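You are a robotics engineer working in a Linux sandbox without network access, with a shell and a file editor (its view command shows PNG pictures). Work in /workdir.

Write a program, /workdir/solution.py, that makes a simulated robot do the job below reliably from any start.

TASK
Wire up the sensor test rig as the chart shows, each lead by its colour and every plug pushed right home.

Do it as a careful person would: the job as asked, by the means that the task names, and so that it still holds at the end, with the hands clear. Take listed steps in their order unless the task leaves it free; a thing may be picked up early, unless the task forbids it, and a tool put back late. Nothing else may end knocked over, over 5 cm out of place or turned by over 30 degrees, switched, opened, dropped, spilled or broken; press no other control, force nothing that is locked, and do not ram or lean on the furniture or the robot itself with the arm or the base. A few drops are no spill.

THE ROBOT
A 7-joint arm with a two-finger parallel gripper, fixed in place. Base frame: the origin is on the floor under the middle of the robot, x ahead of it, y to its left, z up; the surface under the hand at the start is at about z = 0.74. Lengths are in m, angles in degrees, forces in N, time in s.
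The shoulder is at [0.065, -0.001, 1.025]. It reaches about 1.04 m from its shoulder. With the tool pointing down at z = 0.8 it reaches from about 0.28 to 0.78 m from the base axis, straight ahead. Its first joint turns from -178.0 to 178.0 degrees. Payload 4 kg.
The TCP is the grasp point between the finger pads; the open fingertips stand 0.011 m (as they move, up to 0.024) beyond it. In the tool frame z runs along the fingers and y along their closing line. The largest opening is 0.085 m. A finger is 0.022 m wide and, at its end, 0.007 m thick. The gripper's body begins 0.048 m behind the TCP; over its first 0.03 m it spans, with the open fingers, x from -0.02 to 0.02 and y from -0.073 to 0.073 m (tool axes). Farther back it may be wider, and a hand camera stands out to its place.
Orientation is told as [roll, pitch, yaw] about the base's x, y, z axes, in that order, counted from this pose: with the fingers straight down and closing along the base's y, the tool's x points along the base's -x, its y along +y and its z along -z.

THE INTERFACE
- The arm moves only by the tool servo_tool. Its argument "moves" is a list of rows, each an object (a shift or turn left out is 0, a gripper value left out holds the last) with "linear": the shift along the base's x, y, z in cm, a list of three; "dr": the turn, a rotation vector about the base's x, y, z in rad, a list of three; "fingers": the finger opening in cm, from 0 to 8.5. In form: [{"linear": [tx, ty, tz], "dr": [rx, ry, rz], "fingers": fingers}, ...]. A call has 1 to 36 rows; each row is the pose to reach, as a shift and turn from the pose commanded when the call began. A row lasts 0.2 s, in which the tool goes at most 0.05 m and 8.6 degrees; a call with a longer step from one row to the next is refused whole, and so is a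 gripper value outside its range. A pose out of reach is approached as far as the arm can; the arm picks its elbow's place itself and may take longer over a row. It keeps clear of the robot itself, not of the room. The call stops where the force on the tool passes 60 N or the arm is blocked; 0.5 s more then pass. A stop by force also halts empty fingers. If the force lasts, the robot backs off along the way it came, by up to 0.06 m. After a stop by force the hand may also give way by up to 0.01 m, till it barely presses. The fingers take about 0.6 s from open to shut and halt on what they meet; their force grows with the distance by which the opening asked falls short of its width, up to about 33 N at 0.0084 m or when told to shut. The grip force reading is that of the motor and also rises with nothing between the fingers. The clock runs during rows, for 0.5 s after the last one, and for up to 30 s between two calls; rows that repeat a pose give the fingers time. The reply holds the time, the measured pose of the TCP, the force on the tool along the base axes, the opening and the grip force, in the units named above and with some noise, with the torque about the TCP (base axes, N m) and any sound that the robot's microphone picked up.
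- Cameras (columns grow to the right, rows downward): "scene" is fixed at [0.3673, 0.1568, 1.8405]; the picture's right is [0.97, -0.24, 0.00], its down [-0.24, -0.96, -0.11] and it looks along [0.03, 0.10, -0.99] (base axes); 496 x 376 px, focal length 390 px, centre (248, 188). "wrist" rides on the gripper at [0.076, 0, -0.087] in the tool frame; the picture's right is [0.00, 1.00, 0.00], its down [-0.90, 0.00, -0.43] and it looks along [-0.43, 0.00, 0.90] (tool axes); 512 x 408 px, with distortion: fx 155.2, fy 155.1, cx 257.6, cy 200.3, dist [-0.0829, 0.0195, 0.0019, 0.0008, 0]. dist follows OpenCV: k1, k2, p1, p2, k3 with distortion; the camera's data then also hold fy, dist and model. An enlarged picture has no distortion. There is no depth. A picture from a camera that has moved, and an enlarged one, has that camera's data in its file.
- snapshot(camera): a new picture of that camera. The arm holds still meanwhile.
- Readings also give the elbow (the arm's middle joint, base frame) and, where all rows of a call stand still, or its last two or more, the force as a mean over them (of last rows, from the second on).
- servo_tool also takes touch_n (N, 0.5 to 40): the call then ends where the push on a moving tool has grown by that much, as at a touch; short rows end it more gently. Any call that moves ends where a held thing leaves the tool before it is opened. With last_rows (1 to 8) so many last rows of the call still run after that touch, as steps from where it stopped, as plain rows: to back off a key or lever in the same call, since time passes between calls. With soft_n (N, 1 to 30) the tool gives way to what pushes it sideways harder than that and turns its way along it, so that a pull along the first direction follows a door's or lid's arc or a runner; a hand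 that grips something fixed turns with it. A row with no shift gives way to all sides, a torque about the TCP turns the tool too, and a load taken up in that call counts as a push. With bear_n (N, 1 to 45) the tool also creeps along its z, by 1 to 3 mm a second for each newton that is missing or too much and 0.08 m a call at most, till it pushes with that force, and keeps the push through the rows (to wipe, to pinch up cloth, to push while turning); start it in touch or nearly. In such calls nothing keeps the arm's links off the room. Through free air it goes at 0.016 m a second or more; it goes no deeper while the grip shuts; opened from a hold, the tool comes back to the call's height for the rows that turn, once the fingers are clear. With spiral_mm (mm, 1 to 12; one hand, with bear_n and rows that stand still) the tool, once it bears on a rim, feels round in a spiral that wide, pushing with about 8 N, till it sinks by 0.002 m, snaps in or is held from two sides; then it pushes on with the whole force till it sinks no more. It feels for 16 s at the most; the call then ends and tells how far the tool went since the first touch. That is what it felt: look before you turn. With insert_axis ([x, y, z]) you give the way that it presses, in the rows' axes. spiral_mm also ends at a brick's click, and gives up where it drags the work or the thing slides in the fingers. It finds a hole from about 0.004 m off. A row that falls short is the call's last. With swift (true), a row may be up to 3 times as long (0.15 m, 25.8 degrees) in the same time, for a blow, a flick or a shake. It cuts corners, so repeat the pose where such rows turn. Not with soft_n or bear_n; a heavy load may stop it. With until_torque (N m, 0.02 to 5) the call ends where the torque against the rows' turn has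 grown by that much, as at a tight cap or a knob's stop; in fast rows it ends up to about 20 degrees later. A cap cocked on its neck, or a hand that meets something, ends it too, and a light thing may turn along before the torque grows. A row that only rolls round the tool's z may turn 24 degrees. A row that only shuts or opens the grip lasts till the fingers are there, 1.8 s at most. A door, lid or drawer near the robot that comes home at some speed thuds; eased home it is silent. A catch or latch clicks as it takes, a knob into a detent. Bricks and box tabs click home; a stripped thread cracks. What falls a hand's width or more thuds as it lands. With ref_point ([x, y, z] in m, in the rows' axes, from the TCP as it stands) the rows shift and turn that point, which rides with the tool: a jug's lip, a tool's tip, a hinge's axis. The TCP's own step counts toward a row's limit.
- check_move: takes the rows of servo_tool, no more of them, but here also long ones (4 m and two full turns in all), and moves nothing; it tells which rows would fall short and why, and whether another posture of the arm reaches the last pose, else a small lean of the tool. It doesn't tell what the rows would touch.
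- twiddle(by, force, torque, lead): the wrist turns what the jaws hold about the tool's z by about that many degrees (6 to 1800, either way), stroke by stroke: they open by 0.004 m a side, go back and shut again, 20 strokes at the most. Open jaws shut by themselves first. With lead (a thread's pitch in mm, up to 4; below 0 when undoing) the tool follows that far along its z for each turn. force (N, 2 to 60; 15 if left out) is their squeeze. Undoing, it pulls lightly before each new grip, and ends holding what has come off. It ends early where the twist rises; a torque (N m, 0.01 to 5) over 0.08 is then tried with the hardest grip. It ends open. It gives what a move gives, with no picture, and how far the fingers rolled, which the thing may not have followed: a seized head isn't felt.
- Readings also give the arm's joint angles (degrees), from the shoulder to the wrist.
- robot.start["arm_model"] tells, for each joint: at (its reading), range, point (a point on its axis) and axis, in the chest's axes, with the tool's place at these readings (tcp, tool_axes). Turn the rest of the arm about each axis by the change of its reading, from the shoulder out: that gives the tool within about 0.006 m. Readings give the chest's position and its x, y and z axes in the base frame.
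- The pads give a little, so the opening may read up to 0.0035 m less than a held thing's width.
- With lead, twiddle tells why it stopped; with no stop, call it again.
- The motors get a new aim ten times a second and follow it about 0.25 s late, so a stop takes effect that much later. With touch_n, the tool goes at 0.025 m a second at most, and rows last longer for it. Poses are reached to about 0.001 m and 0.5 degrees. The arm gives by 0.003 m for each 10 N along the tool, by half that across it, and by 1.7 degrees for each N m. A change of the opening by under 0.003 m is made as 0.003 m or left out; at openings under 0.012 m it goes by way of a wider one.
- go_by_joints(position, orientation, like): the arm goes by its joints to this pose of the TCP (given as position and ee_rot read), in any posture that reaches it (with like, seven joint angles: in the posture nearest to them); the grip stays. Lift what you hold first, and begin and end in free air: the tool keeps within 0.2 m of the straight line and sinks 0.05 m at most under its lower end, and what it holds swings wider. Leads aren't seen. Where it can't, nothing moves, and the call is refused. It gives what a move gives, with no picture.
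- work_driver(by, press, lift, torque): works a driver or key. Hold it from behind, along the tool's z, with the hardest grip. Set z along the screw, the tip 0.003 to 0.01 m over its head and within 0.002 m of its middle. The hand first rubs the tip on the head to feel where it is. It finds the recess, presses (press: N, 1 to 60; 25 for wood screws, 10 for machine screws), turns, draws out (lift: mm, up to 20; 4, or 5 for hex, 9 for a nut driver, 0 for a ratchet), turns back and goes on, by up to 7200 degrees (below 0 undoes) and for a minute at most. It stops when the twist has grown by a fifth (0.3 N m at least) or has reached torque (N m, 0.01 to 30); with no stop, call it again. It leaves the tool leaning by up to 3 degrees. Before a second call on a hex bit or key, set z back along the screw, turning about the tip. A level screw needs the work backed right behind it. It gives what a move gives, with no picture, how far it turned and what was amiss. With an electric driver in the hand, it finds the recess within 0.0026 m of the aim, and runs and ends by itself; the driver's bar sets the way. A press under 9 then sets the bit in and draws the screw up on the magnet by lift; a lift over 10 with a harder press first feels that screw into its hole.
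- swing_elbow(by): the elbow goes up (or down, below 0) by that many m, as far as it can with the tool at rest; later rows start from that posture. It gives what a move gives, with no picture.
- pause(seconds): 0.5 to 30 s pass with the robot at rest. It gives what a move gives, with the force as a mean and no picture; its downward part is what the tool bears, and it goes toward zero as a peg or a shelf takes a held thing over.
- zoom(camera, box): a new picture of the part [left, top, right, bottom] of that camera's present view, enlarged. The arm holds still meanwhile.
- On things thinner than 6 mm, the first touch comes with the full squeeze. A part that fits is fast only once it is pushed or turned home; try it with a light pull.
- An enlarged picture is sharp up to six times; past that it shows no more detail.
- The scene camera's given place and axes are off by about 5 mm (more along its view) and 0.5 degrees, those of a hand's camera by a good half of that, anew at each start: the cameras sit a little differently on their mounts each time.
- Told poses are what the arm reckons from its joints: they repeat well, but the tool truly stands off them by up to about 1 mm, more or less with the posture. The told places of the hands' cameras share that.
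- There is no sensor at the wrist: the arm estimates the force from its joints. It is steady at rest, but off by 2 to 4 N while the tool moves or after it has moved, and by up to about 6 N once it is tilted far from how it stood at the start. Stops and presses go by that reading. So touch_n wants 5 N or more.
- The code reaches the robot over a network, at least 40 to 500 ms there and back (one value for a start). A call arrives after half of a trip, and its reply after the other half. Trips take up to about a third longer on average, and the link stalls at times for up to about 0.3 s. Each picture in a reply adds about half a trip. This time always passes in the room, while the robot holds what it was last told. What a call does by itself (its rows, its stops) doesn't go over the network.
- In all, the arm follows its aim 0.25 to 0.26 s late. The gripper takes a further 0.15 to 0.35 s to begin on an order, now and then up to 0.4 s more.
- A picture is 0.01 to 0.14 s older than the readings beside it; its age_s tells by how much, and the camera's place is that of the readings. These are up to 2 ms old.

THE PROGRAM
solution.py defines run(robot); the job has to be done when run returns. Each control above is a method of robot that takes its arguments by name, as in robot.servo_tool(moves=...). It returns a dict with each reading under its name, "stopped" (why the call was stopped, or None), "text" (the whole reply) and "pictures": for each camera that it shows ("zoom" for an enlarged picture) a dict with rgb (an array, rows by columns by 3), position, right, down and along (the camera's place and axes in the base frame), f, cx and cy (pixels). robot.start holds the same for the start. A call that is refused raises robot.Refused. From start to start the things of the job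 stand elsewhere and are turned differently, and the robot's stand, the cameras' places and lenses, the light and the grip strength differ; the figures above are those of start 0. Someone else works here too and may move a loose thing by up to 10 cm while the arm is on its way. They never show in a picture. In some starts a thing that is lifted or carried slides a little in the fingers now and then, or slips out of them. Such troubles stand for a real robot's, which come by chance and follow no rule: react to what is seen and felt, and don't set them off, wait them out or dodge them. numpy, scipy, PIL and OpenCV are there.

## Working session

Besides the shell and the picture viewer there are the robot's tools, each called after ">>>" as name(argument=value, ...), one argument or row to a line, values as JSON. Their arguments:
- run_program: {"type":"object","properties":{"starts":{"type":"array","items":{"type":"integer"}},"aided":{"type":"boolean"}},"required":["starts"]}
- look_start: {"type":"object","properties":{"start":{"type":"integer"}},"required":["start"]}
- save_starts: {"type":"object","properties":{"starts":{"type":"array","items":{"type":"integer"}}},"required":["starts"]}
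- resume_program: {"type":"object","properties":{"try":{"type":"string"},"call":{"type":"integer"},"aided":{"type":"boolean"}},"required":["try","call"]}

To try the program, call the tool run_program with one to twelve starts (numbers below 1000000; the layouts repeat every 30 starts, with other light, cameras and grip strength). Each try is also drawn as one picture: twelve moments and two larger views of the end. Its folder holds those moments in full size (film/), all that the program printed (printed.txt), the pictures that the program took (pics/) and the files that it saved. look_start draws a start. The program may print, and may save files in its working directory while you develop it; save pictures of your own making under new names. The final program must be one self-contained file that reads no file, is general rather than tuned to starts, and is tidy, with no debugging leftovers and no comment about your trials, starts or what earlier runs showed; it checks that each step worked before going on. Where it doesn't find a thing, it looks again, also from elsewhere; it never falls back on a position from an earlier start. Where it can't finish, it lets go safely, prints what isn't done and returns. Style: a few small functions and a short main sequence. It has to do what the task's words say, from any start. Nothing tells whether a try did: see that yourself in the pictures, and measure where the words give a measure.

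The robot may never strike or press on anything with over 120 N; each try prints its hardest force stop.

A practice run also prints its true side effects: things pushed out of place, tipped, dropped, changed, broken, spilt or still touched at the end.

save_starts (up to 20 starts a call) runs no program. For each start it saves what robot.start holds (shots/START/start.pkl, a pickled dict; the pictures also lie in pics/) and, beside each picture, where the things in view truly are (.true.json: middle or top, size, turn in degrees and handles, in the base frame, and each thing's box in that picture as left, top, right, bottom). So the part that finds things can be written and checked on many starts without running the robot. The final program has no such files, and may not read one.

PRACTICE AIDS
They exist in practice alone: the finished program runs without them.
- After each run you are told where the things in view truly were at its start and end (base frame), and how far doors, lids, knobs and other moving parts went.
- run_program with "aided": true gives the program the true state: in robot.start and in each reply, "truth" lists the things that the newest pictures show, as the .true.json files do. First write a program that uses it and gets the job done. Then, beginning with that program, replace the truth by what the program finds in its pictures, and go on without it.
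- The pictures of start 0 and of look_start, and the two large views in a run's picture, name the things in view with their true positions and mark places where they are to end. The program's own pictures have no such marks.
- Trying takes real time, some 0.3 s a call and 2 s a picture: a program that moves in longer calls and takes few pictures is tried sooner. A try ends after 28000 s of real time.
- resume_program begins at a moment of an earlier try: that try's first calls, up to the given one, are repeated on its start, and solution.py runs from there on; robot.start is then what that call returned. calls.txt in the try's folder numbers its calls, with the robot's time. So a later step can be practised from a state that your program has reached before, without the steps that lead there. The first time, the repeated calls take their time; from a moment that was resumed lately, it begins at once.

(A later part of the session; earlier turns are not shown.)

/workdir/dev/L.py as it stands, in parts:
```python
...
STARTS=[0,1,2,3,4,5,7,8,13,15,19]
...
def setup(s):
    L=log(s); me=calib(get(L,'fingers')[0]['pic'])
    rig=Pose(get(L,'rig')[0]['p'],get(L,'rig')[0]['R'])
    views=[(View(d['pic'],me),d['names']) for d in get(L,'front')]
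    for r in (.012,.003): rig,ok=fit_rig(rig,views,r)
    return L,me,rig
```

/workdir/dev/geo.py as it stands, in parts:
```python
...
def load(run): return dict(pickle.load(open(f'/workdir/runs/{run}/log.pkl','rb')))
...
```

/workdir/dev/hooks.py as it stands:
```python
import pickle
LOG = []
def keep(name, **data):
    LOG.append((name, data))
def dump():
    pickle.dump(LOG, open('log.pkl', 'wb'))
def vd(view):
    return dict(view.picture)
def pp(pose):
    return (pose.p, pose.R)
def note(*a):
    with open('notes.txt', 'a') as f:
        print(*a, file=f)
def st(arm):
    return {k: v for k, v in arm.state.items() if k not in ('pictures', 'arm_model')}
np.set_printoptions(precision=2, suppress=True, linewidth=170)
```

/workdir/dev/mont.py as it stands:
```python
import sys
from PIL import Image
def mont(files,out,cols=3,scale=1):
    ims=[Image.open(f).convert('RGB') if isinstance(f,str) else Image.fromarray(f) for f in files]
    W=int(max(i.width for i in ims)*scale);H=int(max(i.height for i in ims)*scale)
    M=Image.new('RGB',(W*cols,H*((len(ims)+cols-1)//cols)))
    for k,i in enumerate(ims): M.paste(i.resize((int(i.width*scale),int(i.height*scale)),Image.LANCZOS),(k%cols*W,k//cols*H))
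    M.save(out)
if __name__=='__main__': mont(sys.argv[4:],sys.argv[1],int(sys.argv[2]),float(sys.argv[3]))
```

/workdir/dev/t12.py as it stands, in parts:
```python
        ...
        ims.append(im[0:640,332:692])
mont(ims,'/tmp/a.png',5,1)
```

```bash
mkdir -p /workdir/src && cd /workdir/src && cat > a_core.py <<'EOF'
"""Wire up the sensor test rig: five leads, ten plugs, each found by eye and pushed home.

Leads are taken topmost first, and one that lies where another's loop will hang is laid aside
beforehand, so that no cord gets hooked round another.
"""
from collections import namedtuple
from itertools import permutations

import cv2
import numpy as np
from scipy.optimize import least_squares
from scipy.spatial.transform import Rotation

# Rig frame: origin on the bench under socket LAN 2, x into the fronts, y to the left, z up.
# Plug frame: origin in the middle of the shoulder between body and nose, x along the nose, z up.
Kind = namedtuple("Kind", "length width height rounding nose hole")
USB = Kind(0.028, 0.016, 0.0085, 0.0013, 0.009, (0.0132, 0.0056))
LAN = Kind(0.0258, 0.0139, 0.012, 0.0013, 0.013, (0.0129, 0.0092))
JACK = Kind(0.027, 0.011, 0.011, 0.0027, 0.010, (0.0065, 0.0065))
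KIND = {"blue": USB, "yellow": LAN, "green": LAN, "white": USB, "red": JACK}
TINTS = {"blue": (-0.5, 0.63), "yellow": (0.21, -1.28), "green": (-0.85, -0.55), "red": (1.09, -0.12)}

# The chart: each lead's two sockets, the left one first.
CHART = {"blue": ("CAMERA", "USB 1"), "yellow": ("SCANNER", "LAN 1"), "green": ("LAN 2", "RADIO"),
         "white": ("USB 2", "RECEIVER"), "red": ("DC IN", "BATTERY")}
COLOUR_AT = {name: colour for colour, names in CHART.items() for name in names}
SOCKET_Y = {"CAMERA": 0.28, "SCANNER": 0.18, "USB 1": 0.08, "LAN 1": 0.04, "LAN 2": 0.0,
            "USB 2": -0.04, "DC IN": -0.08, "RADIO": -0.16, "RECEIVER": -0.238, "BATTERY": -0.325}
SOCKET_Z = 0.042
GROUPS = (["CAMERA", "SCANNER"], ["USB 1", "LAN 1", "LAN 2", "USB 2", "DC IN"], ["RADIO", "RECEIVER", "BATTERY"])
BOARD_Y = (-0.365, 0.32)
BENCH_Z = 0.74
LANE_X = -0.215  # plugs laid aside here are beyond the loops of plugged leads

FINGERS_DOWN = np.diag([-1.0, 1.0, -1.0])
AHEAD, UP = np.array([1.0, 0.0, 0.0]), np.array([0.0, 0.0, 1.0])
TIP = 0.024  # the nearly shut fingertips beyond the TCP
PAD = 0.011  # half a finger's width
SLACK = 0.006  # how much wider than a plug the fingers open


class Trouble(Exception):
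    """A step did not work out."""


# ---------------------------------------------------------------- geometry

def turn(yaw=0.0, pitch=0.0):
    """Rotation by yaw about z, with x raised by pitch (degrees)."""
    return Rotation.from_euler("ZY", [yaw, -pitch], degrees=True).as_matrix()


def wrap(angle):
    return (angle + 180) % 360 - 180


def ramp(value, low, high):
    return np.clip((value - low) / (high - low), 0, 1)


def unit(vector):
    return vector / np.linalg.norm(vector)


def grid(xs, ys, zs):
    """Points on a plane: one of the three is a single number."""
    return np.stack(np.meshgrid(xs, ys, zs, indexing="ij"), -1).squeeze()


class Pose:
    def __init__(self, p=(0, 0, 0), R=np.eye(3)):
        self.p, self.R = np.array(p, float), R

    def at(self, points):
        return np.asarray(points) @ self.R.T + self.p

    def local(self, points):
        return (np.asarray(points) - self.p) @ self.R

    def __mul__(self, other):
        return Pose(self.at(other.p), self.R @ other.R)

    def __add__(self, shift):
        return Pose(self.p + shift, self.R)

    def inverse(self):
        return Pose(self.local((0, 0, 0)), self.R.T)

    def toward(self, other, part):
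        spin = Rotation.from_matrix(other.R @ self.R.T).as_rotvec()
        return Pose(self.p + part * (other.p - self.p), Rotation.from_rotvec(part * spin).as_matrix() @ self.R)

    @property
    def yaw(self):
        return np.degrees(np.arctan2(-self.R[0, 1], self.R[1, 1]))

    @property
    def pitch(self):
        return np.degrees(np.arcsin(self.R[2, 0]))


def hand_pose(p, yaw=0.0, pitch=0.0):
    """The tool pointing down, its camera behind it, its fingers swung forward by pitch."""
    return Pose(p, turn(yaw, pitch) @ FINGERS_DOWN)


def socket_pose(name):
    return Pose((0, SOCKET_Y[name], SOCKET_Z))


def maximise(score, spread, rounds=9, count=700):
    """The offsets from zero that a batch score likes best, and their score (cross-entropy search)."""
    random = np.random.default_rng(0)
    spread = np.asarray(spread, float)
    tries = random.uniform(-1, 1, (4 * count, len(spread)))
    for _ in range(rounds):
        values = score(tries * spread)
        order = np.argsort(-values)[:count // 16]
        elite, top = tries[order], values[order[0]]
        noise = random.normal(size=(count, len(elite))) @ (elite - elite.mean(0)) / len(elite) ** 0.5
        parents = elite[random.integers(len(elite) // 3, size=count)]
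        tries = np.vstack([elite, np.clip(parents + 0.7 * noise, -1.2, 1.2)])
    return elite[0] * spread, top


# ---------------------------------------------------------------- pictures

class View:
    """A picture with its camera's pose in a frame (axes right, down, along), and the bench's grey."""

    def __init__(self, picture, frame, mount_error=Pose(), grey=None):
        self.picture, self.rgb, self.grey = picture, np.asarray(picture["rgb"]), grey
        axes = np.column_stack([picture[name] for name in ("right", "down", "along")])
        self.camera = frame.inverse() * Pose(picture["position"], axes) * mount_error

    def project(self, points):
        q, lens = self.camera.local(points), self.picture
        depth = np.maximum(q[..., 2], 1e-3)
        x, y = q[..., 0] / depth, q[..., 1] / depth
        if "dist" in lens:
            k1, k2, p1, p2, k3 = lens["dist"]
            r = x * x + y * y
            k = 1 + r * (k1 + r * (k2 + r * k3))
            x, y = x * k + 2 * p1 * x * y + p2 * (r + 2 * x * x), y * k + 2 * p2 * x * y + p1 * (r + 2 * y * y)
        return np.stack([lens["cx"] + lens["f"] * x, lens["cy"] + lens.get("fy", lens["f"]) * y], -1)

    def shows(self, points):
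        pixels = self.project(points)
        return ((pixels > 0) & (pixels < self.rgb.shape[1::-1])).all(-1)

    def sample(self, points, image=None, border=cv2.BORDER_REPLICATE):
        """The picture, or an image made from it, at a two-dimensional array of points."""
        pixels = np.clip(self.project(points) - 0.5, -9, 9999).astype(np.float32)
        return cv2.remap(self.rgb if image is None else image, pixels, None, cv2.INTER_LINEAR, borderMode=border)


def log_light(image, blur=0.7):
    return cv2.GaussianBlur(np.log(image.astype(np.float32) + 12), (0, 0), blur)


def tints(rgb, grey):
    """Log red and blue against green, and log brightness, all relative to the bench's grey."""
    c = np.log((rgb.astype(np.float32) + 6) / (grey + 6))
    return c[..., 0] - c[..., 1], c[..., 2] - c[..., 1], c.mean(-1)


def bench_grey(rgb):
    pixels = rgb.reshape(-1, 3)
    pixels = pixels[pixels.min(1) > 20]
    return np.median(pixels, 0).astype(np.float32) if len(pixels) else np.full(3, 128, np.float32)


def disc(size):
    return cv2.getStructuringElement(cv2.MORPH_ELLIPSE, (int(size) | 1,) * 2)


# ---------------------------------------------------------------- the arm

class Joints:
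    """The arm's kinematics, to choose a posture: the last joint's stop lies amid the work."""

    def __init__(self, start):
        model, chest = start["arm_model"], np.array(start["chest position"])
        self.zero, self.limits = np.array(model["at"]), np.array(model["range"])
        self.points, self.axes = np.array(model["point"]) + chest, np.array(model["axis"])
        self.tool = Pose(model["tcp"] + chest, np.array(model["tool_axes"]).T)

    def forward(self, angles):
        link, axes, points = Pose(), [], []
        turns = Rotation.from_rotvec(self.axes * np.radians(angles - self.zero)[:, None]).as_matrix()
        for axis, point, R in zip(self.axes, self.points, turns):
            axes.append(link.R @ axis)
            points.append(link.at(point))
            link = link * Pose(point - R @ point, R)
        tool = link * self.tool
        return tool, np.vstack([np.cross(axes, tool.p - points).T, np.transpose(axes)])

    def bearing(self, point):
        return np.degrees(np.arctan2(*(point - self.points[0])[1::-1]))

    def solve(self, goal, swing):
        """Joint angles for a pose with joint 3 at swing, joint 7 counted from 0 to 360; or None."""
        bearing = self.bearing(goal.p)
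        angles = np.array([bearing + 0.6 * swing, 45, swing, 90, 0, 45, 180 + wrap(goal.yaw - bearing)])
        free = [0, 1, 3, 4, 5, 6]
        for _ in range(25):
            tool, jacobian = self.forward(angles)
            error = np.r_[goal.p - tool.p, Rotation.from_matrix(goal.R @ tool.R.T).as_rotvec()]
            if np.abs(error).max() < 1e-3:
                inside = (angles > self.limits[:, 0] + 3) & (angles < self.limits[:, 1] - 3)
                return angles if inside[:6].all() and angles[3] > 14 else None
            J = jacobian[:, free]
            step = np.linalg.solve(J.T @ J + 1e-4 * np.eye(6), J.T @ error)
            angles[free] += np.degrees(step / max(1, np.abs(step).max() / 0.4))
        return None

    def strain(self, goal, side):
        """The elbow swing that a pose needs with joint 7 on this side (1 or -1) of its stop."""
        for swing in range(0, 61, 15):
            angles = self.solve(goal, -side * swing)
            if angles is None and swing == 0:
                break
            if angles is not None and 8 < side * (180 - angles[6]) < 340:
                return swing
        return np.inf


class Arm:
    """The robot, with all poses and forces in one frame: the rig's, once that is known."""
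    CAMERA = Pose((0.0763, -0.0001, -0.0862), np.array([[0, -0.902, -0.4316], [1, 0, 0], [0, -0.4316, 0.902]]))

    def __init__(self, robot):
        self.robot, self.state, self.joints = robot, robot.start, Joints(robot.start)
        self.frame, self.mount_error, self.grey = Pose((0, 0, BENCH_Z)), Pose(), None

    @property
    def pose(self):
        R = Rotation.from_euler("xyz", self.state["ee_rot"], degrees=True).as_matrix()
        return self.frame.inverse() * Pose(self.state["position"], R @ FINGERS_DOWN)

    @property
    def force(self):
        return self.state["contact_force"] @ self.frame.R

    @property
    def width(self):
        return self.state["grip_width"]

    @property
    def side(self):
        return 1 if self.state["joint angles"][6] > 0 else -1

    def rows(self, rows, **options):
        self.state = self.robot.servo_tool(moves=rows, **options)
        return self.state["stopped"]

    def move(self, *goals, fingers=None, step=0.04, **options):
        """Go straight from pose to pose. Returns why the arm stopped, if it did."""
        path = [self.pose]
        for goal in goals:
            here = path[-1]
            angle = Rotation.from_matrix(goal.R @ here.R.T).magnitude()
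            count = int(max(np.linalg.norm(goal.p - here.p) / step, angle / 0.13)) + 1
            path += [here.toward(goal, (k + 1) / count) for k in range(count)]
        for first in range(1, len(path), 36):
            start = path[first - 1]
            rows = [{"linear": list(100 * self.frame.R @ (pose.p - start.p)),
                     "dr": list(self.frame.R @ Rotation.from_matrix(pose.R @ start.R.T).as_rotvec())}
                    for pose in path[first:first + 36]]
            if fingers is not None:
                rows[0]["fingers"] = 100 * fingers
            if self.rows(rows, **options):
                break
        return self.state["stopped"]

    def grip(self, width):
        self.rows([{"fingers": 100 * min(width, 0.085)}] * 2)

    def best_side(self, *poses):
        """The side of joint 7's stop from which all poses are reached best, and the strain there."""
        strains = {1: 0, -1: 0}
        for side in strains:
            for pose in poses:
                if strains[side] < np.inf:
                    strains[side] = max(strains[side], self.joints.strain(self.frame * pose, side))
        side = min(strains, key=lambda s: strains[s] - (20 if s == self.side else 0))
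        return side, strains[side]

    def unwind(self, side, place):
        """Take up an easy posture at a place in free air, unless the present one will do."""
        if side == self.side and abs(self.state["joint angles"][2]) < 40:
            return
        self.move(Pose(place, self.pose.R))
        place = self.frame.at(place)
        yaw = self.joints.bearing(place) - 25 * side
        like = self.joints.solve(hand_pose(place, yaw), 0)
        self.state = self.robot.go_by_joints(position=list(place), orientation=[0, 0, yaw], like=list(wrap(like)))

    def look(self, points=None):
        """A picture from the hand: the whole view, or enlarged so that it just holds the points."""
        if points is None:
            picture = self.robot.snapshot(camera="wrist")["pictures"]["wrist"]
        else:
            whole = View(self.robot.start["pictures"]["wrist"], self.frame)
            whole.camera = self.pose * self.CAMERA * self.mount_error
            size = np.array(whole.rgb.shape[1::-1])
            pixels = np.clip(whole.project(np.reshape(points, (-1, 3))), 0, size)
            half = size / 2 * np.clip(np.max(np.ptp(pixels, axis=0) / size), 1 / 6, 0.9)
            middle = np.clip((pixels.min(0) + pixels.max(0)) / 2, half, size - half)
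            picture = self.robot.zoom(camera="wrist", box=np.r_[middle - half, middle + half].tolist())["pictures"]["zoom"]
        return View(picture, self.frame, self.mount_error, self.grey)

    def hand_in(self, view):
        """The tool's pose as it was for a picture."""
        return view.camera * (self.CAMERA * self.mount_error).inverse()


def travel(arm, goal, then=(), fingers=None):
    """Bring the empty hand to a pose from above, in a posture that also serves the poses after it."""
    side, strain = arm.best_side(goal, *then)
    if np.isinf(strain):
        raise Trouble("out of the arm's reach")

    def raised(pose):
        return pose + UP * max(0, 0.15 - pose.p[2])

    if arm.pose.p[2] < 0.14:
        arm.move(raised(arm.pose))
    arm.unwind(side, (-0.14, 0, 0.21))
    arm.move(raised(goal), goal, fingers=fingers)
    if np.linalg.norm(arm.pose.p - goal.p) > 0.01:
        note('  short', arm.state['stopped'], arm.pose.p - goal.p, arm.state['joint angles'])
        raise Trouble("the arm fell short of its goal")


def look_from(arm, pose, points=None):
    """A picture from a pose high above the bench, or from as near it as the arm comes."""
    inward = unit(np.r_[(np.array([-0.14, 0, 0]) - pose.p)[:2], 0] + 1e-6)
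    for _ in range(12):
        if arm.best_side(pose)[1] <= 45:
            break
        pose = pose + 0.02 * inward
    travel(arm, pose, fingers=0.085)
    return arm.look(points)


EOF
cat > b_rig.py <<'EOF'
# ---------------------------------------------------------------- finding the rig

def match_rig(view, middle, reach, yaws, cell):
    """Slide the rig's coloured parts over a plan view. Returns the best pose and how well it fits."""
    steps = np.arange(-reach - 0.45, reach + 0.45, cell)
    low, top = (view.sample(grid(middle[0] + steps, middle[1] + steps, z), border=cv2.BORDER_CONSTANT)
                for z in (0.009, 0.068))
    core = slice(len(steps) // 4, -len(steps) // 4)
    grey = bench_grey(low[core, core])
    red, blue, light = tints(top, grey)
    maps = {"teal": ramp(-red, 0.25, 0.5) * ramp(abs(blue), 0.35, 0.2),
            "white": ramp(light, 0.15, 0.4), "dark": ramp(-light, 0.3, 0.6) * top.any(-1)}
    maps = {name: cv2.blur(image, (int(0.05 / cell) | 1,) * 2) for name, image in maps.items()}
    red, blue, _ = tints(low, grey)
    maps["wood"] = cv2.GaussianBlur(ramp(red, 0.03, 0.2) * ramp(red, 0.7, 0.5) * ramp(-blue, 0.08, 0.35), (0, 0), 0.8)
    marks = [("teal", 0.037, -0.325, 6), ("teal", -0.05, -0.325, -2), ("teal", 0.125, -0.325, -2),
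             ("teal", 0.037, -0.41, -2), ("white", 0.035, -0.16, 2), ("white", 0.03, -0.238, 2), ("dark", 0.035, 0.18, 2)]
    marks += [("wood", x, y, weight) for y in np.linspace(-0.35, 0.31, 14) for x, weight in ((-0.004, 0.7), (-0.025, -0.5))]
    border, best = int(0.45 / cell), (Pose(), 0)
    size = len(steps) - 2 * border
    for yaw in yaws:
        total, R = np.zeros((size, size), np.float32), turn(yaw)
        for name, x, y, weight in marks:
            i, j = np.round(R[:2, :2] @ (x, y) / cell).astype(int) + border
            total += weight * maps[name][i:i + size, j:j + size]
        i, j = np.unravel_index(total.argmax(), total.shape)
        if total[i, j] > best[1]:
            best = Pose((middle[0] + steps[i + border], middle[1] + steps[j + border], 0), R), total[i, j]
    return best


def find_socket(view, socket, kind, reach):
    """Where a dark hole with a light rim shows in the plane of the front near a socket, or None."""
    cell = 0.00012
    ring = np.arange(-70, 71) * cell
    y, z = np.meshgrid(ring, ring, indexing="ij")
    out_y, out_z = abs(y) - kind.hole[0] / 2, abs(z) - kind.hole[1] / 2
    out = np.hypot(y, z) - kind.hole[0] / 2 if kind is JACK else np.maximum(out_y, out_z)
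    rim, inner = np.exp(-((out - 0.0004) / 0.0004) ** 2), np.exp(-((out + 0.0005) / 0.0004) ** 2)
    steps = np.arange(-70 - int(reach / cell), 71 + int(reach / cell)) * cell
    front = view.sample(socket.at(grid(0, steps, steps)), log_light(view.rgb.min(-1), 0.6))
    upright, sides = out_y > out_z, []
    for part in (upright & (y > 0), upright & (y < 0), ~upright & (z > 0), ~upright & (z < 0)):
        kernel = rim * part / (rim * part).sum() - inner * part / (inner * part).sum()
        sides.append(cv2.matchTemplate(front, kernel.astype(np.float32), cv2.TM_CCORR))
    sides = np.sort(sides, axis=0)
    score = (sides[0] + 2 * sides[1] + sides[2]) / 4
    i, j = np.unravel_index(score.argmax(), score.shape)
    return socket.at((0, steps[70 + i], steps[70 + j])) if score[i, j] > 0.12 else None


def fit_rig(rig, views, reach):
    """The rig's pose from the sockets that the front views show, and how many of them agree."""
    sights = []
    for view, names in zip(views, GROUPS):
        for name in names:
            point = find_socket(view, rig * socket_pose(name), KIND[COLOUR_AT[name]], reach)
            if point is not None:
                sights.append((socket_pose(name).p, view.camera.p, unit(point - view.camera.p)))
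    if len(sights) < 4:
        return rig, 0

    def misses(change):
        moved = rig * Pose(change[:3] / 1000, turn(change[3]))
        return 1000 * np.ravel([np.cross(moved.at(socket) - eye, ray) for socket, eye, ray in sights])

    fit = least_squares(misses, np.zeros(4), loss="soft_l1", f_scale=0.3)
    agreed = np.sum(np.linalg.norm(fit.fun.reshape(-1, 3), axis=1) < 1.5)
    return rig * Pose(fit.x[:3] / 1000, turn(fit.x[3])), agreed


def front_view(arm, names):
    """Look at the sockets of these names, which lie close enough to show between the open fingers."""
    ys = [SOCKET_Y[name] for name in names]
    return look_from(arm, hand_pose((-0.05, np.mean(ys), 0.125), pitch=12),
                     grid([-0.03, 0], [min(ys) - 0.025, max(ys) + 0.025], [0.035, 0.06]))


def calibrate(arm):
    """Learn how the hand's camera sits, from the open fingers' edges, and the bench's grey behind them."""
    edges = [((PAD, 0.045, 0.0107), (PAD, 0.0485, 0.0107), (0, 0, 1)),
             ((0.007, 0.0425, 0.0107), (-0.007, 0.0425, 0.0107), (0, -1, 0)),
             ((-PAD, 0.0425, 0.005), (-PAD, 0.0425, -0.013), (0, -1, 0))]
    inside, outside = (np.vstack([(np.linspace(a, b, 10) + gap * np.array(normal)) * (1, side, 1)
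                                  for a, b, normal in edges for side in (1, -1)]) for gap in (-3e-4, 3e-4))
    for y in (0.05, -0.15, 0.25):
        pose = hand_pose((-0.16, y, 0.10), pitch=-10)
        view = look_from(arm, pose, pose.at(grid([-0.015, 0.015], [-0.055, 0.055], 0.011)))
        hand, arm.grey = arm.hand_in(view), bench_grey(view.rgb)
        light = cv2.GaussianBlur(np.sqrt(view.rgb.astype(np.float32).mean(-1)), (0, 0), 1)

        def score(shifts):
            bench, finger = (view.sample(hand.at(points) - (shifts @ view.camera.R.T)[:, None], light)
                             for points in (outside, inside))
            return np.minimum(bench - finger, 3).mean(1)

        shift, fit = maximise(score, (0.008, 0.008, 0.011), rounds=12)
        note('calib', 1000 * shift, fit)
        if fit > 1:
            arm.mount_error = arm.mount_error * Pose(shift)
            return


def find_rig(arm):
    """Set the arm's frame to the rig's: roughly from the scene, then from above, then by the sockets."""
    rig, fit = match_rig(View(arm.robot.start["pictures"]["scene"], arm.frame), (0.45, 0), 0.6, np.arange(-120, 120, 1.5), 0.004)
    note('scene', fit)
    arm.frame *= rig
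    rig, fit = match_rig(look_from(arm, hand_pose((-0.14, 0, 0.24), pitch=10)), (0, 0), 0.06, np.arange(-7, 7, 0.4), 0.002)
    note('wrist', fit)
    arm.frame *= rig
    calibrate(arm)
    views, rig = [front_view(arm, names) for names in GROUPS], Pose()
    for reach in (0.012, 0.003):
        rig, agreed = fit_rig(rig, views, reach)
    arm.frame *= rig
    note('rig', arm.frame.p * 1000, arm.frame.yaw, agreed)
    keep('rig', p=arm.frame.p, R=arm.frame.R, me=arm.mount_error.p, grey=arm.grey)


EOF
cat > c_see.py <<'EOF'
# ---------------------------------------------------------------- finding plugs

Plug = namedtuple("Plug", "colour pose fit")


def likeness(view, colour):
    """How much each pixel has a lead's colour; for white, which has none, how light it is."""
    if colour == "white":
        return 2 * log_light((view.rgb * view.grey.mean() / view.grey).min(-1))
    red, blue, _ = tints(cv2.GaussianBlur(view.rgb, (0, 0), 0.7), view.grey)
    tint = (red + 1j * blue) / complex(*TINTS[colour])
    return (ramp(abs(tint), 0.25, 0.7) * ramp(abs(np.angle(tint)), 0.4, 0.2)).astype(np.float32)


def lead_maps(view, points, cell):
    """For each colour, where its lead shows on a plane of points that lie a cell apart."""
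    maps = {colour: view.sample(points, likeness(view, colour)) for colour in CHART}
    ground = cv2.morphologyEx(view.sample(points, log_light(view.rgb.mean(-1))), cv2.MORPH_CLOSE, disc(0.008 / cell))
    ground = cv2.morphologyEx(ground, cv2.MORPH_OPEN, disc(0.026 / cell))
    maps["white"] = ramp(maps["white"] / 2 - ground, 0.1, 0.28)
    return maps


def plug_shape(kind):
    """Points on and round a plug and its cord, with weights that add up to 1 where one lies."""
    half, side = kind.length / 2, kind.width / 2
    parts = [(1.0, np.linspace(1.5e-3 - half, half - 1.5e-3, 8), np.linspace(1e-3 - side, side - 1e-3, 5)),
             (0.4, -half - np.linspace(0.002, 0.022, 6), [-0.0007, 0.0007]),
             (-0.5, np.linspace(-half, half, 5), [-side - 0.005, -side - 0.003, side + 0.003, side + 0.005]),
             (-0.3, -half - np.linspace(0.004, 0.012, 3), [-0.007, -0.0055, 0.0055, 0.007]),
             (-0.15, half + np.linspace(0.003, 0.009, 3), [-0.004, 0, 0.004]),
             (-0.3, half + kind.nose + np.linspace(0.004, 0.012, 3), [-0.001, 0.001])]
    points = [grid(xs, ys, 0).reshape(-1, 3) for _, xs, ys in parts]
    weights = [np.full(len(block), part[0] / len(block) / 1.4) for part, block in zip(parts, points)]
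    return np.vstack(points), np.concatenate(weights)


class Bench:
    """A plan of the leads on the bench, put together from views from above."""
    CELL = 0.001
    XS, YS = np.arange(-0.36, 0.12, CELL), np.arange(-0.66, 0.66, CELL)

    def __init__(self, views):
        points = grid(self.XS, self.YS, 0.005)
        x, y = points[..., 0], points[..., 1]
        off_board = (x < -0.005) | (y < BOARD_Y[0] - 0.01) | (y > BOARD_Y[1] + 0.01)
        nearest = np.full(x.shape, np.inf)
        self.maps = {colour: np.zeros(x.shape, np.float32) for colour in CHART}
        for view in views:
            far = np.linalg.norm(points - view.camera.p, axis=-1)
            better = off_board & (far < nearest) & view.shows(points)
            nearest[better] = far[better]
            for colour, image in lead_maps(view, points, self.CELL).items():
                self.maps[colour][better] = image[better]
        self.others = {colour: np.max([self.maps[c] for c in CHART if c != colour], axis=0) for colour in CHART}

    def sample(self, image, points):
        cells = (np.asarray(points)[..., 1::-1] - (self.YS[0], self.XS[0])) / self.CELL
        flat = cv2.remap(image, cells.reshape(len(cells), -1, 2).astype(np.float32), None, cv2.INTER_LINEAR)
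        return flat.reshape(cells.shape[:-1])

    def plugs(self, colour, seated):
        """The places, best first, where a plug's shape shows in this colour, but for those in sockets."""
        kind, image = KIND[colour], self.maps[colour]
        i, j = np.nonzero(cv2.blur(image, (7, 7)) > 0.7)
        middles = np.column_stack([self.XS[i], self.YS[j], 0 * i + kind.height / 2])[::1 + len(i) // 5000]
        for name in seated.intersection(CHART[colour]):
            middles = middles[(middles[:, 0] < -0.035) | (abs(middles[:, 1] - SOCKET_Y[name]) > 0.035)]
        if not len(middles):
            return []
        shape, weights = plug_shape(kind)
        yaws, found = np.arange(-180, 180, 5), []
        fits = np.array([self.sample(image, middles[:, None] + shape @ turn(yaw).T) @ weights for yaw in yaws])
        while fits.max() > 0.55:
            k, n = np.unravel_index(fits.argmax(), fits.shape)
            middle = Pose(middles[n], turn(yaws[k]))
            found.append(Plug(colour, middle * Pose(AHEAD * kind.length / 2), fits[k, n]))
            fits[:, (abs(middle.local(middles)) < (0.03, 0.011, 1)).all(1)] = 0
        return found

    def cord(self, plug):
        """Poses along a plug's cord, each facing the way to the plug."""
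        pose = plug.pose * Pose((-KIND[plug.colour].length - 0.006, 0, 0))
        for _ in range(30):
            bends = np.linspace(-24, 24, 17)
            ways = [pose * Pose(R=turn(bend)) for bend in bends]
            ahead = np.array([way.at(grid(-np.linspace(0.003, 0.018, 6), [-0.0015, 0, 0.0015], 0)) for way in ways])
            seen = self.sample(self.maps[plug.colour], ahead).mean((1, 2)) - 0.002 * abs(bends)
            if seen.max() < 0.2:
                return
            pose = ways[seen.argmax()] * Pose((-0.006, 0, 0))
            yield pose

    def covers(self, upper, lower):
        """Whether one lead lies across another: it then fills a gap in the other's cord."""
        mask = (self.maps[lower] > 0.4).astype(np.uint8)
        gaps = cv2.morphologyEx(mask, cv2.MORPH_CLOSE, disc(21)) > mask
        return np.sum(gaps & (self.maps[upper] > 0.7) & (self.XS[:, None] > -0.3)) >= 4

    def clutter(self, colour, pose, back=0.028, half_width=0.018):
        """The area (cm2) of other leads on and beside a plug that lies at this pose."""
        patch = grid(np.arange(-back, 0, 0.002), np.arange(-half_width, half_width + 1e-4, 0.002), 0)
        return 0.04 * self.sample(self.others[colour], pose.at(patch)).sum()


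def survey(arm, stations=(-0.28, 0, 0.28)):
    views = [look_from(arm, hand_pose((-0.065, y, 0.215), pitch=-4), grid([-0.32, 0.07], [y - 0.2, y + 0.2], 0))
             for y in sorted(stations, reverse=bool(arm.pose.p[1] > 0))]
    keep('survey', pics=[vd(v) for v in views])
    return Bench(views)


def outline(kind, eye, held):
    """Points on a plug's outline as an eye sees it, and their outward normals, in the plug's frame."""
    half = np.array([kind.length, kind.width, kind.height]) / 2 - kind.rounding
    points, normals = [], []
    for axis in range(1 if held else 0, 3):  # the pads hide a held plug's long edges
        along = np.eye(3)[axis]
        for signs in ((1, 1), (1, -1), (-1, 1), (-1, -1)):
            corner = np.insert(signs, axis, 0)
            for part in np.linspace(-1, 1, (9, 9, 3)[axis]):
                point = (corner + part * along) * half - (kind.length / 2, 0, 0)
                normal = unit(np.cross(along, eye - point))
                normal *= np.sign(normal @ corner)
                behind_boot = axis == 1 and corner[0] < 0 and abs(point[1]) < 0.0042
                if (normal * corner > -0.01).all() and not behind_boot:
                    points.append(point + kind.rounding * normal)
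                    normals.append(normal)
    for back, radius in ((0.0055, 0.003), (0.007, 0.0029), (0.0085, 0.0027)):
        point = -(kind.length + back) * AHEAD
        for sign in (1, -1):
            normals.append(sign * unit(np.cross(AHEAD, eye - point)))
            points.append(point + radius * normals[-1])
    return np.array(points), np.array(normals)


def fit_plug(view, colour, guess, reach, held=False):
    """Fit a plug's outline to a picture, within a reach from the guess in x, y, z, yaw and pitch."""
    kind, image = KIND[colour], likeness(view, colour)
    pivot = -AHEAD * kind.length / 2
    points, normals = outline(kind, guess.local(view.camera.p), held)
    ends = abs(normals[:, 1]) < 0.5
    weights = np.where(ends, 0.5 / ends.sum(), 0.5 / (~ends).sum())
    doubt = np.array([0.002, 0.002, 0.0015, 3, 4]) if held else np.inf
    best = np.zeros(5)
    for gap, scale in ((0.0009, 1.0), (0.0003, 0.25)):
        pairs = np.vstack([points - gap * normals, points + gap * normals]) - pivot
        smooth = cv2.GaussianBlur(image, (0, 0), 0.4 * gap * view.picture["f"] / np.linalg.norm(guess.p - view.camera.p))

        def score(changes):
            changes = changes + best
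            R = Rotation.from_euler("ZY", changes[:, 3:] * (1, -1), degrees=True).as_matrix()
            values = view.sample(guess.at(pairs @ R.transpose(0, 2, 1) + (pivot + changes[:, :3])[:, None]), smooth)
            steps = np.tanh(1.5 * (values[:, :len(points)] - values[:, len(points):]))
            return steps @ weights - 0.02 * np.log1p(((changes / doubt) ** 2).sum(1))

        change, fit = maximise(score, scale * np.array(reach))
        best = best + change
    return Plug(colour, guess * Pose(pivot + best[:3], turn(*best[3:])) * Pose(-pivot), fit)


def plug_in_socket(view, name):
    """The plug that a picture shows in a socket, however deep, or None."""
    guess = socket_pose(name) + -0.003 * AHEAD
    plug = fit_plug(view, COLOUR_AT[name], guess, (0.006, 0.002, 0, 4, 0))
    note('  seat', name, round(plug.fit, 2), 1000 * socket_pose(name).local(plug.pose.p))
    return plug if plug.fit > 0.35 else None


EOF
cp ../dev/hooks.py hooks.py
cat > ../dev/L2.py <<'EOF'
import pickle,numpy as np,cv2,sys,glob,time
sys.path.insert(0,'/workdir/dev')
from mont import mont
for _f in sorted(glob.glob('/workdir/src/[a-z]_*.py')): exec(compile(open(_f).read(),_f,'exec'))
exec(open('/workdir/src/hooks.py').read())
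def note(*a): pass
def log(s,run): return pickle.load(open(f'/workdir/runs/{run}_start{s}/log.pkl','rb'))
def get(L,n): return [d for k,d in L if k==n]
def ctx(L):
    r=get(L,'rig')[0]; return Pose(r['p'],r['R']),Pose(r['me']),r['grey']
def mosaic(views,cell=.0015):
    P=grid(np.arange(-.35,.05,cell),np.arange(-.5,.5,cell),.005); out=np.zeros(P.shape,np.uint8); near=np.full(P.shape[:2],9.)
    for v in views:
        far=np.linalg.norm(P-v.camera.p,axis=-1); b=(far<near)&v.shows(P); near[b]=far[b]; out[b]=v.sample(P)[b]
    return out[::-1,::-1].copy()
COL=dict(blue=(0,80,255),yellow=(255,220,0),green=(0,200,0),white=(255,255,255),red=(255,0,0))
def mapim(B): return np.clip(sum(B.maps[c][...,None]*COL[c] for c in COL),0,255).astype(np.uint8)[:420,130:-130][::-1,::-1].copy()
EOF
cd ../dev; python3 - <<'EOF'
# store the first data set's plan views in the newer form
import pickle
exec(open('/workdir/dev/L.py').read())
D={}
for s in STARTS:
    L,me,rig=setup(s); D[s]=dict(p=rig.p,R=rig.R,me=me.p,grey=bench_grey(get(L,'fingers')[0]['pic']['rgb']),pics=[d['pic'] for d in get(L,'plan')])
pickle.dump(D,open('/workdir/dev/plans.pkl','wb'))
EOF
cat > t13.py <<'EOF'
exec(open('/workdir/dev/L2.py').read())
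D=pickle.load(open('/workdir/dev/plans.pkl','rb')); ims=[]
for s,d in D.items():
    B=Bench([View(p,Pose(d['p'],d['R']),Pose(d['me']),d['grey']) for p in d['pics']])
    P={c:B.plugs(c,set()) for c in CHART}
    print(s,' '.join(f"{c[0]}{p.fit:.2f}/{B.clutter(c,p.pose):.1f}" for c in P for p in P[c]),[a[0]+'>'+b[0] for a in CHART for b in CHART if a!=b and B.covers(a,b)])
    im=mapim(B)
    for c in P:
        for p in P[c]:
            for q in B.cord(p): cv2.circle(im,(int(round((B.YS[-131]-q.p[1])*1000)),int(round((B.XS[419]-q.p[0])*1000))),1,(255,0,255),-1)
    cv2.putText(im,str(s),(5,30),0,1,(255,255,255),2); ims.append(im)
mont(ims,'/tmp/a.png',2,.85)
EOF
python3 t13.py
```

```text
0 b0.94/0.0 b0.88/0.0 y0.93/0.0 y0.93/0.0 g0.96/0.0 g0.92/0.0 w0.95/0.4 w0.76/0.0 r0.98/0.0 r0.95/0.0 []
1 b0.97/0.0 b0.92/0.0 y0.97/0.0 y0.90/0.0 g0.98/0.0 g0.98/0.0 w0.95/0.0 w0.91/0.0 r0.98/0.0 r0.94/0.0 ['w>g']
2 b0.92/0.0 b0.76/0.2 y0.93/0.0 y0.88/0.0 y0.59/0.5 g0.91/0.0 g0.88/0.0 w0.98/0.0 w0.98/0.0 r0.95/0.0 r0.93/0.0 ['b>w', 'g>b', 'g>w']
3 b0.94/0.2 b0.94/0.0 y0.95/0.0 y0.91/0.0 g0.97/0.0 g0.93/0.0 w0.95/0.0 w0.95/0.0 r0.97/0.9 r0.94/0.0 ['g>b']
4 b0.98/0.0 b0.94/0.1 y0.97/0.0 y0.95/0.0 g0.97/0.0 g0.97/0.1 w0.94/0.0 w0.88/1.3 r0.99/0.0 r0.97/0.0 ['b>r', 'r>w']
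5 b0.90/0.0 b0.87/0.0 y0.94/0.0 y0.85/0.1 y0.62/0.0 y0.58/0.0 g0.96/0.0 g0.88/0.0 w0.98/0.0 w0.91/0.0 r0.96/0.0 r0.95/0.0 ['b>g', 'y>w']
7 b0.96/0.1 b0.94/0.0 y0.96/0.0 y0.94/0.0 g0.96/0.0 g0.96/0.8 w0.99/0.0 w0.97/0.0 r0.97/0.0 r0.95/0.0 ['g>b']
8 b0.98/0.0 b0.94/0.0 y0.91/0.0 y0.90/0.0 g0.94/0.0 g0.90/0.0 w0.97/0.0 w0.92/0.0 r0.98/0.0 r0.95/0.0 ['b>g', 'y>w']
13 b0.90/0.0 b0.81/0.0 y0.93/0.0 y0.86/0.0 g0.92/0.0 g0.88/0.0 w0.99/0.0 w0.98/0.0 r0.97/0.0 r0.92/0.0 ['b>g', 'b>w']
15 b0.89/0.3 b0.85/0.2 y0.93/0.0 y0.90/0.0 y0.59/0.8 g0.95/0.0 g0.93/0.0 w0.96/0.0 w0.85/0.0 r0.95/0.0 r0.92/0.0 ['b>g']
19 b0.95/0.7 b0.94/0.1 y0.96/0.0 y0.94/0.0 g0.97/0.0 g0.95/0.0 w0.95/0.0 w0.93/0.0 r0.97/0.0 r0.94/0.0 ['b>g', 'g>w', 'w>b']
```

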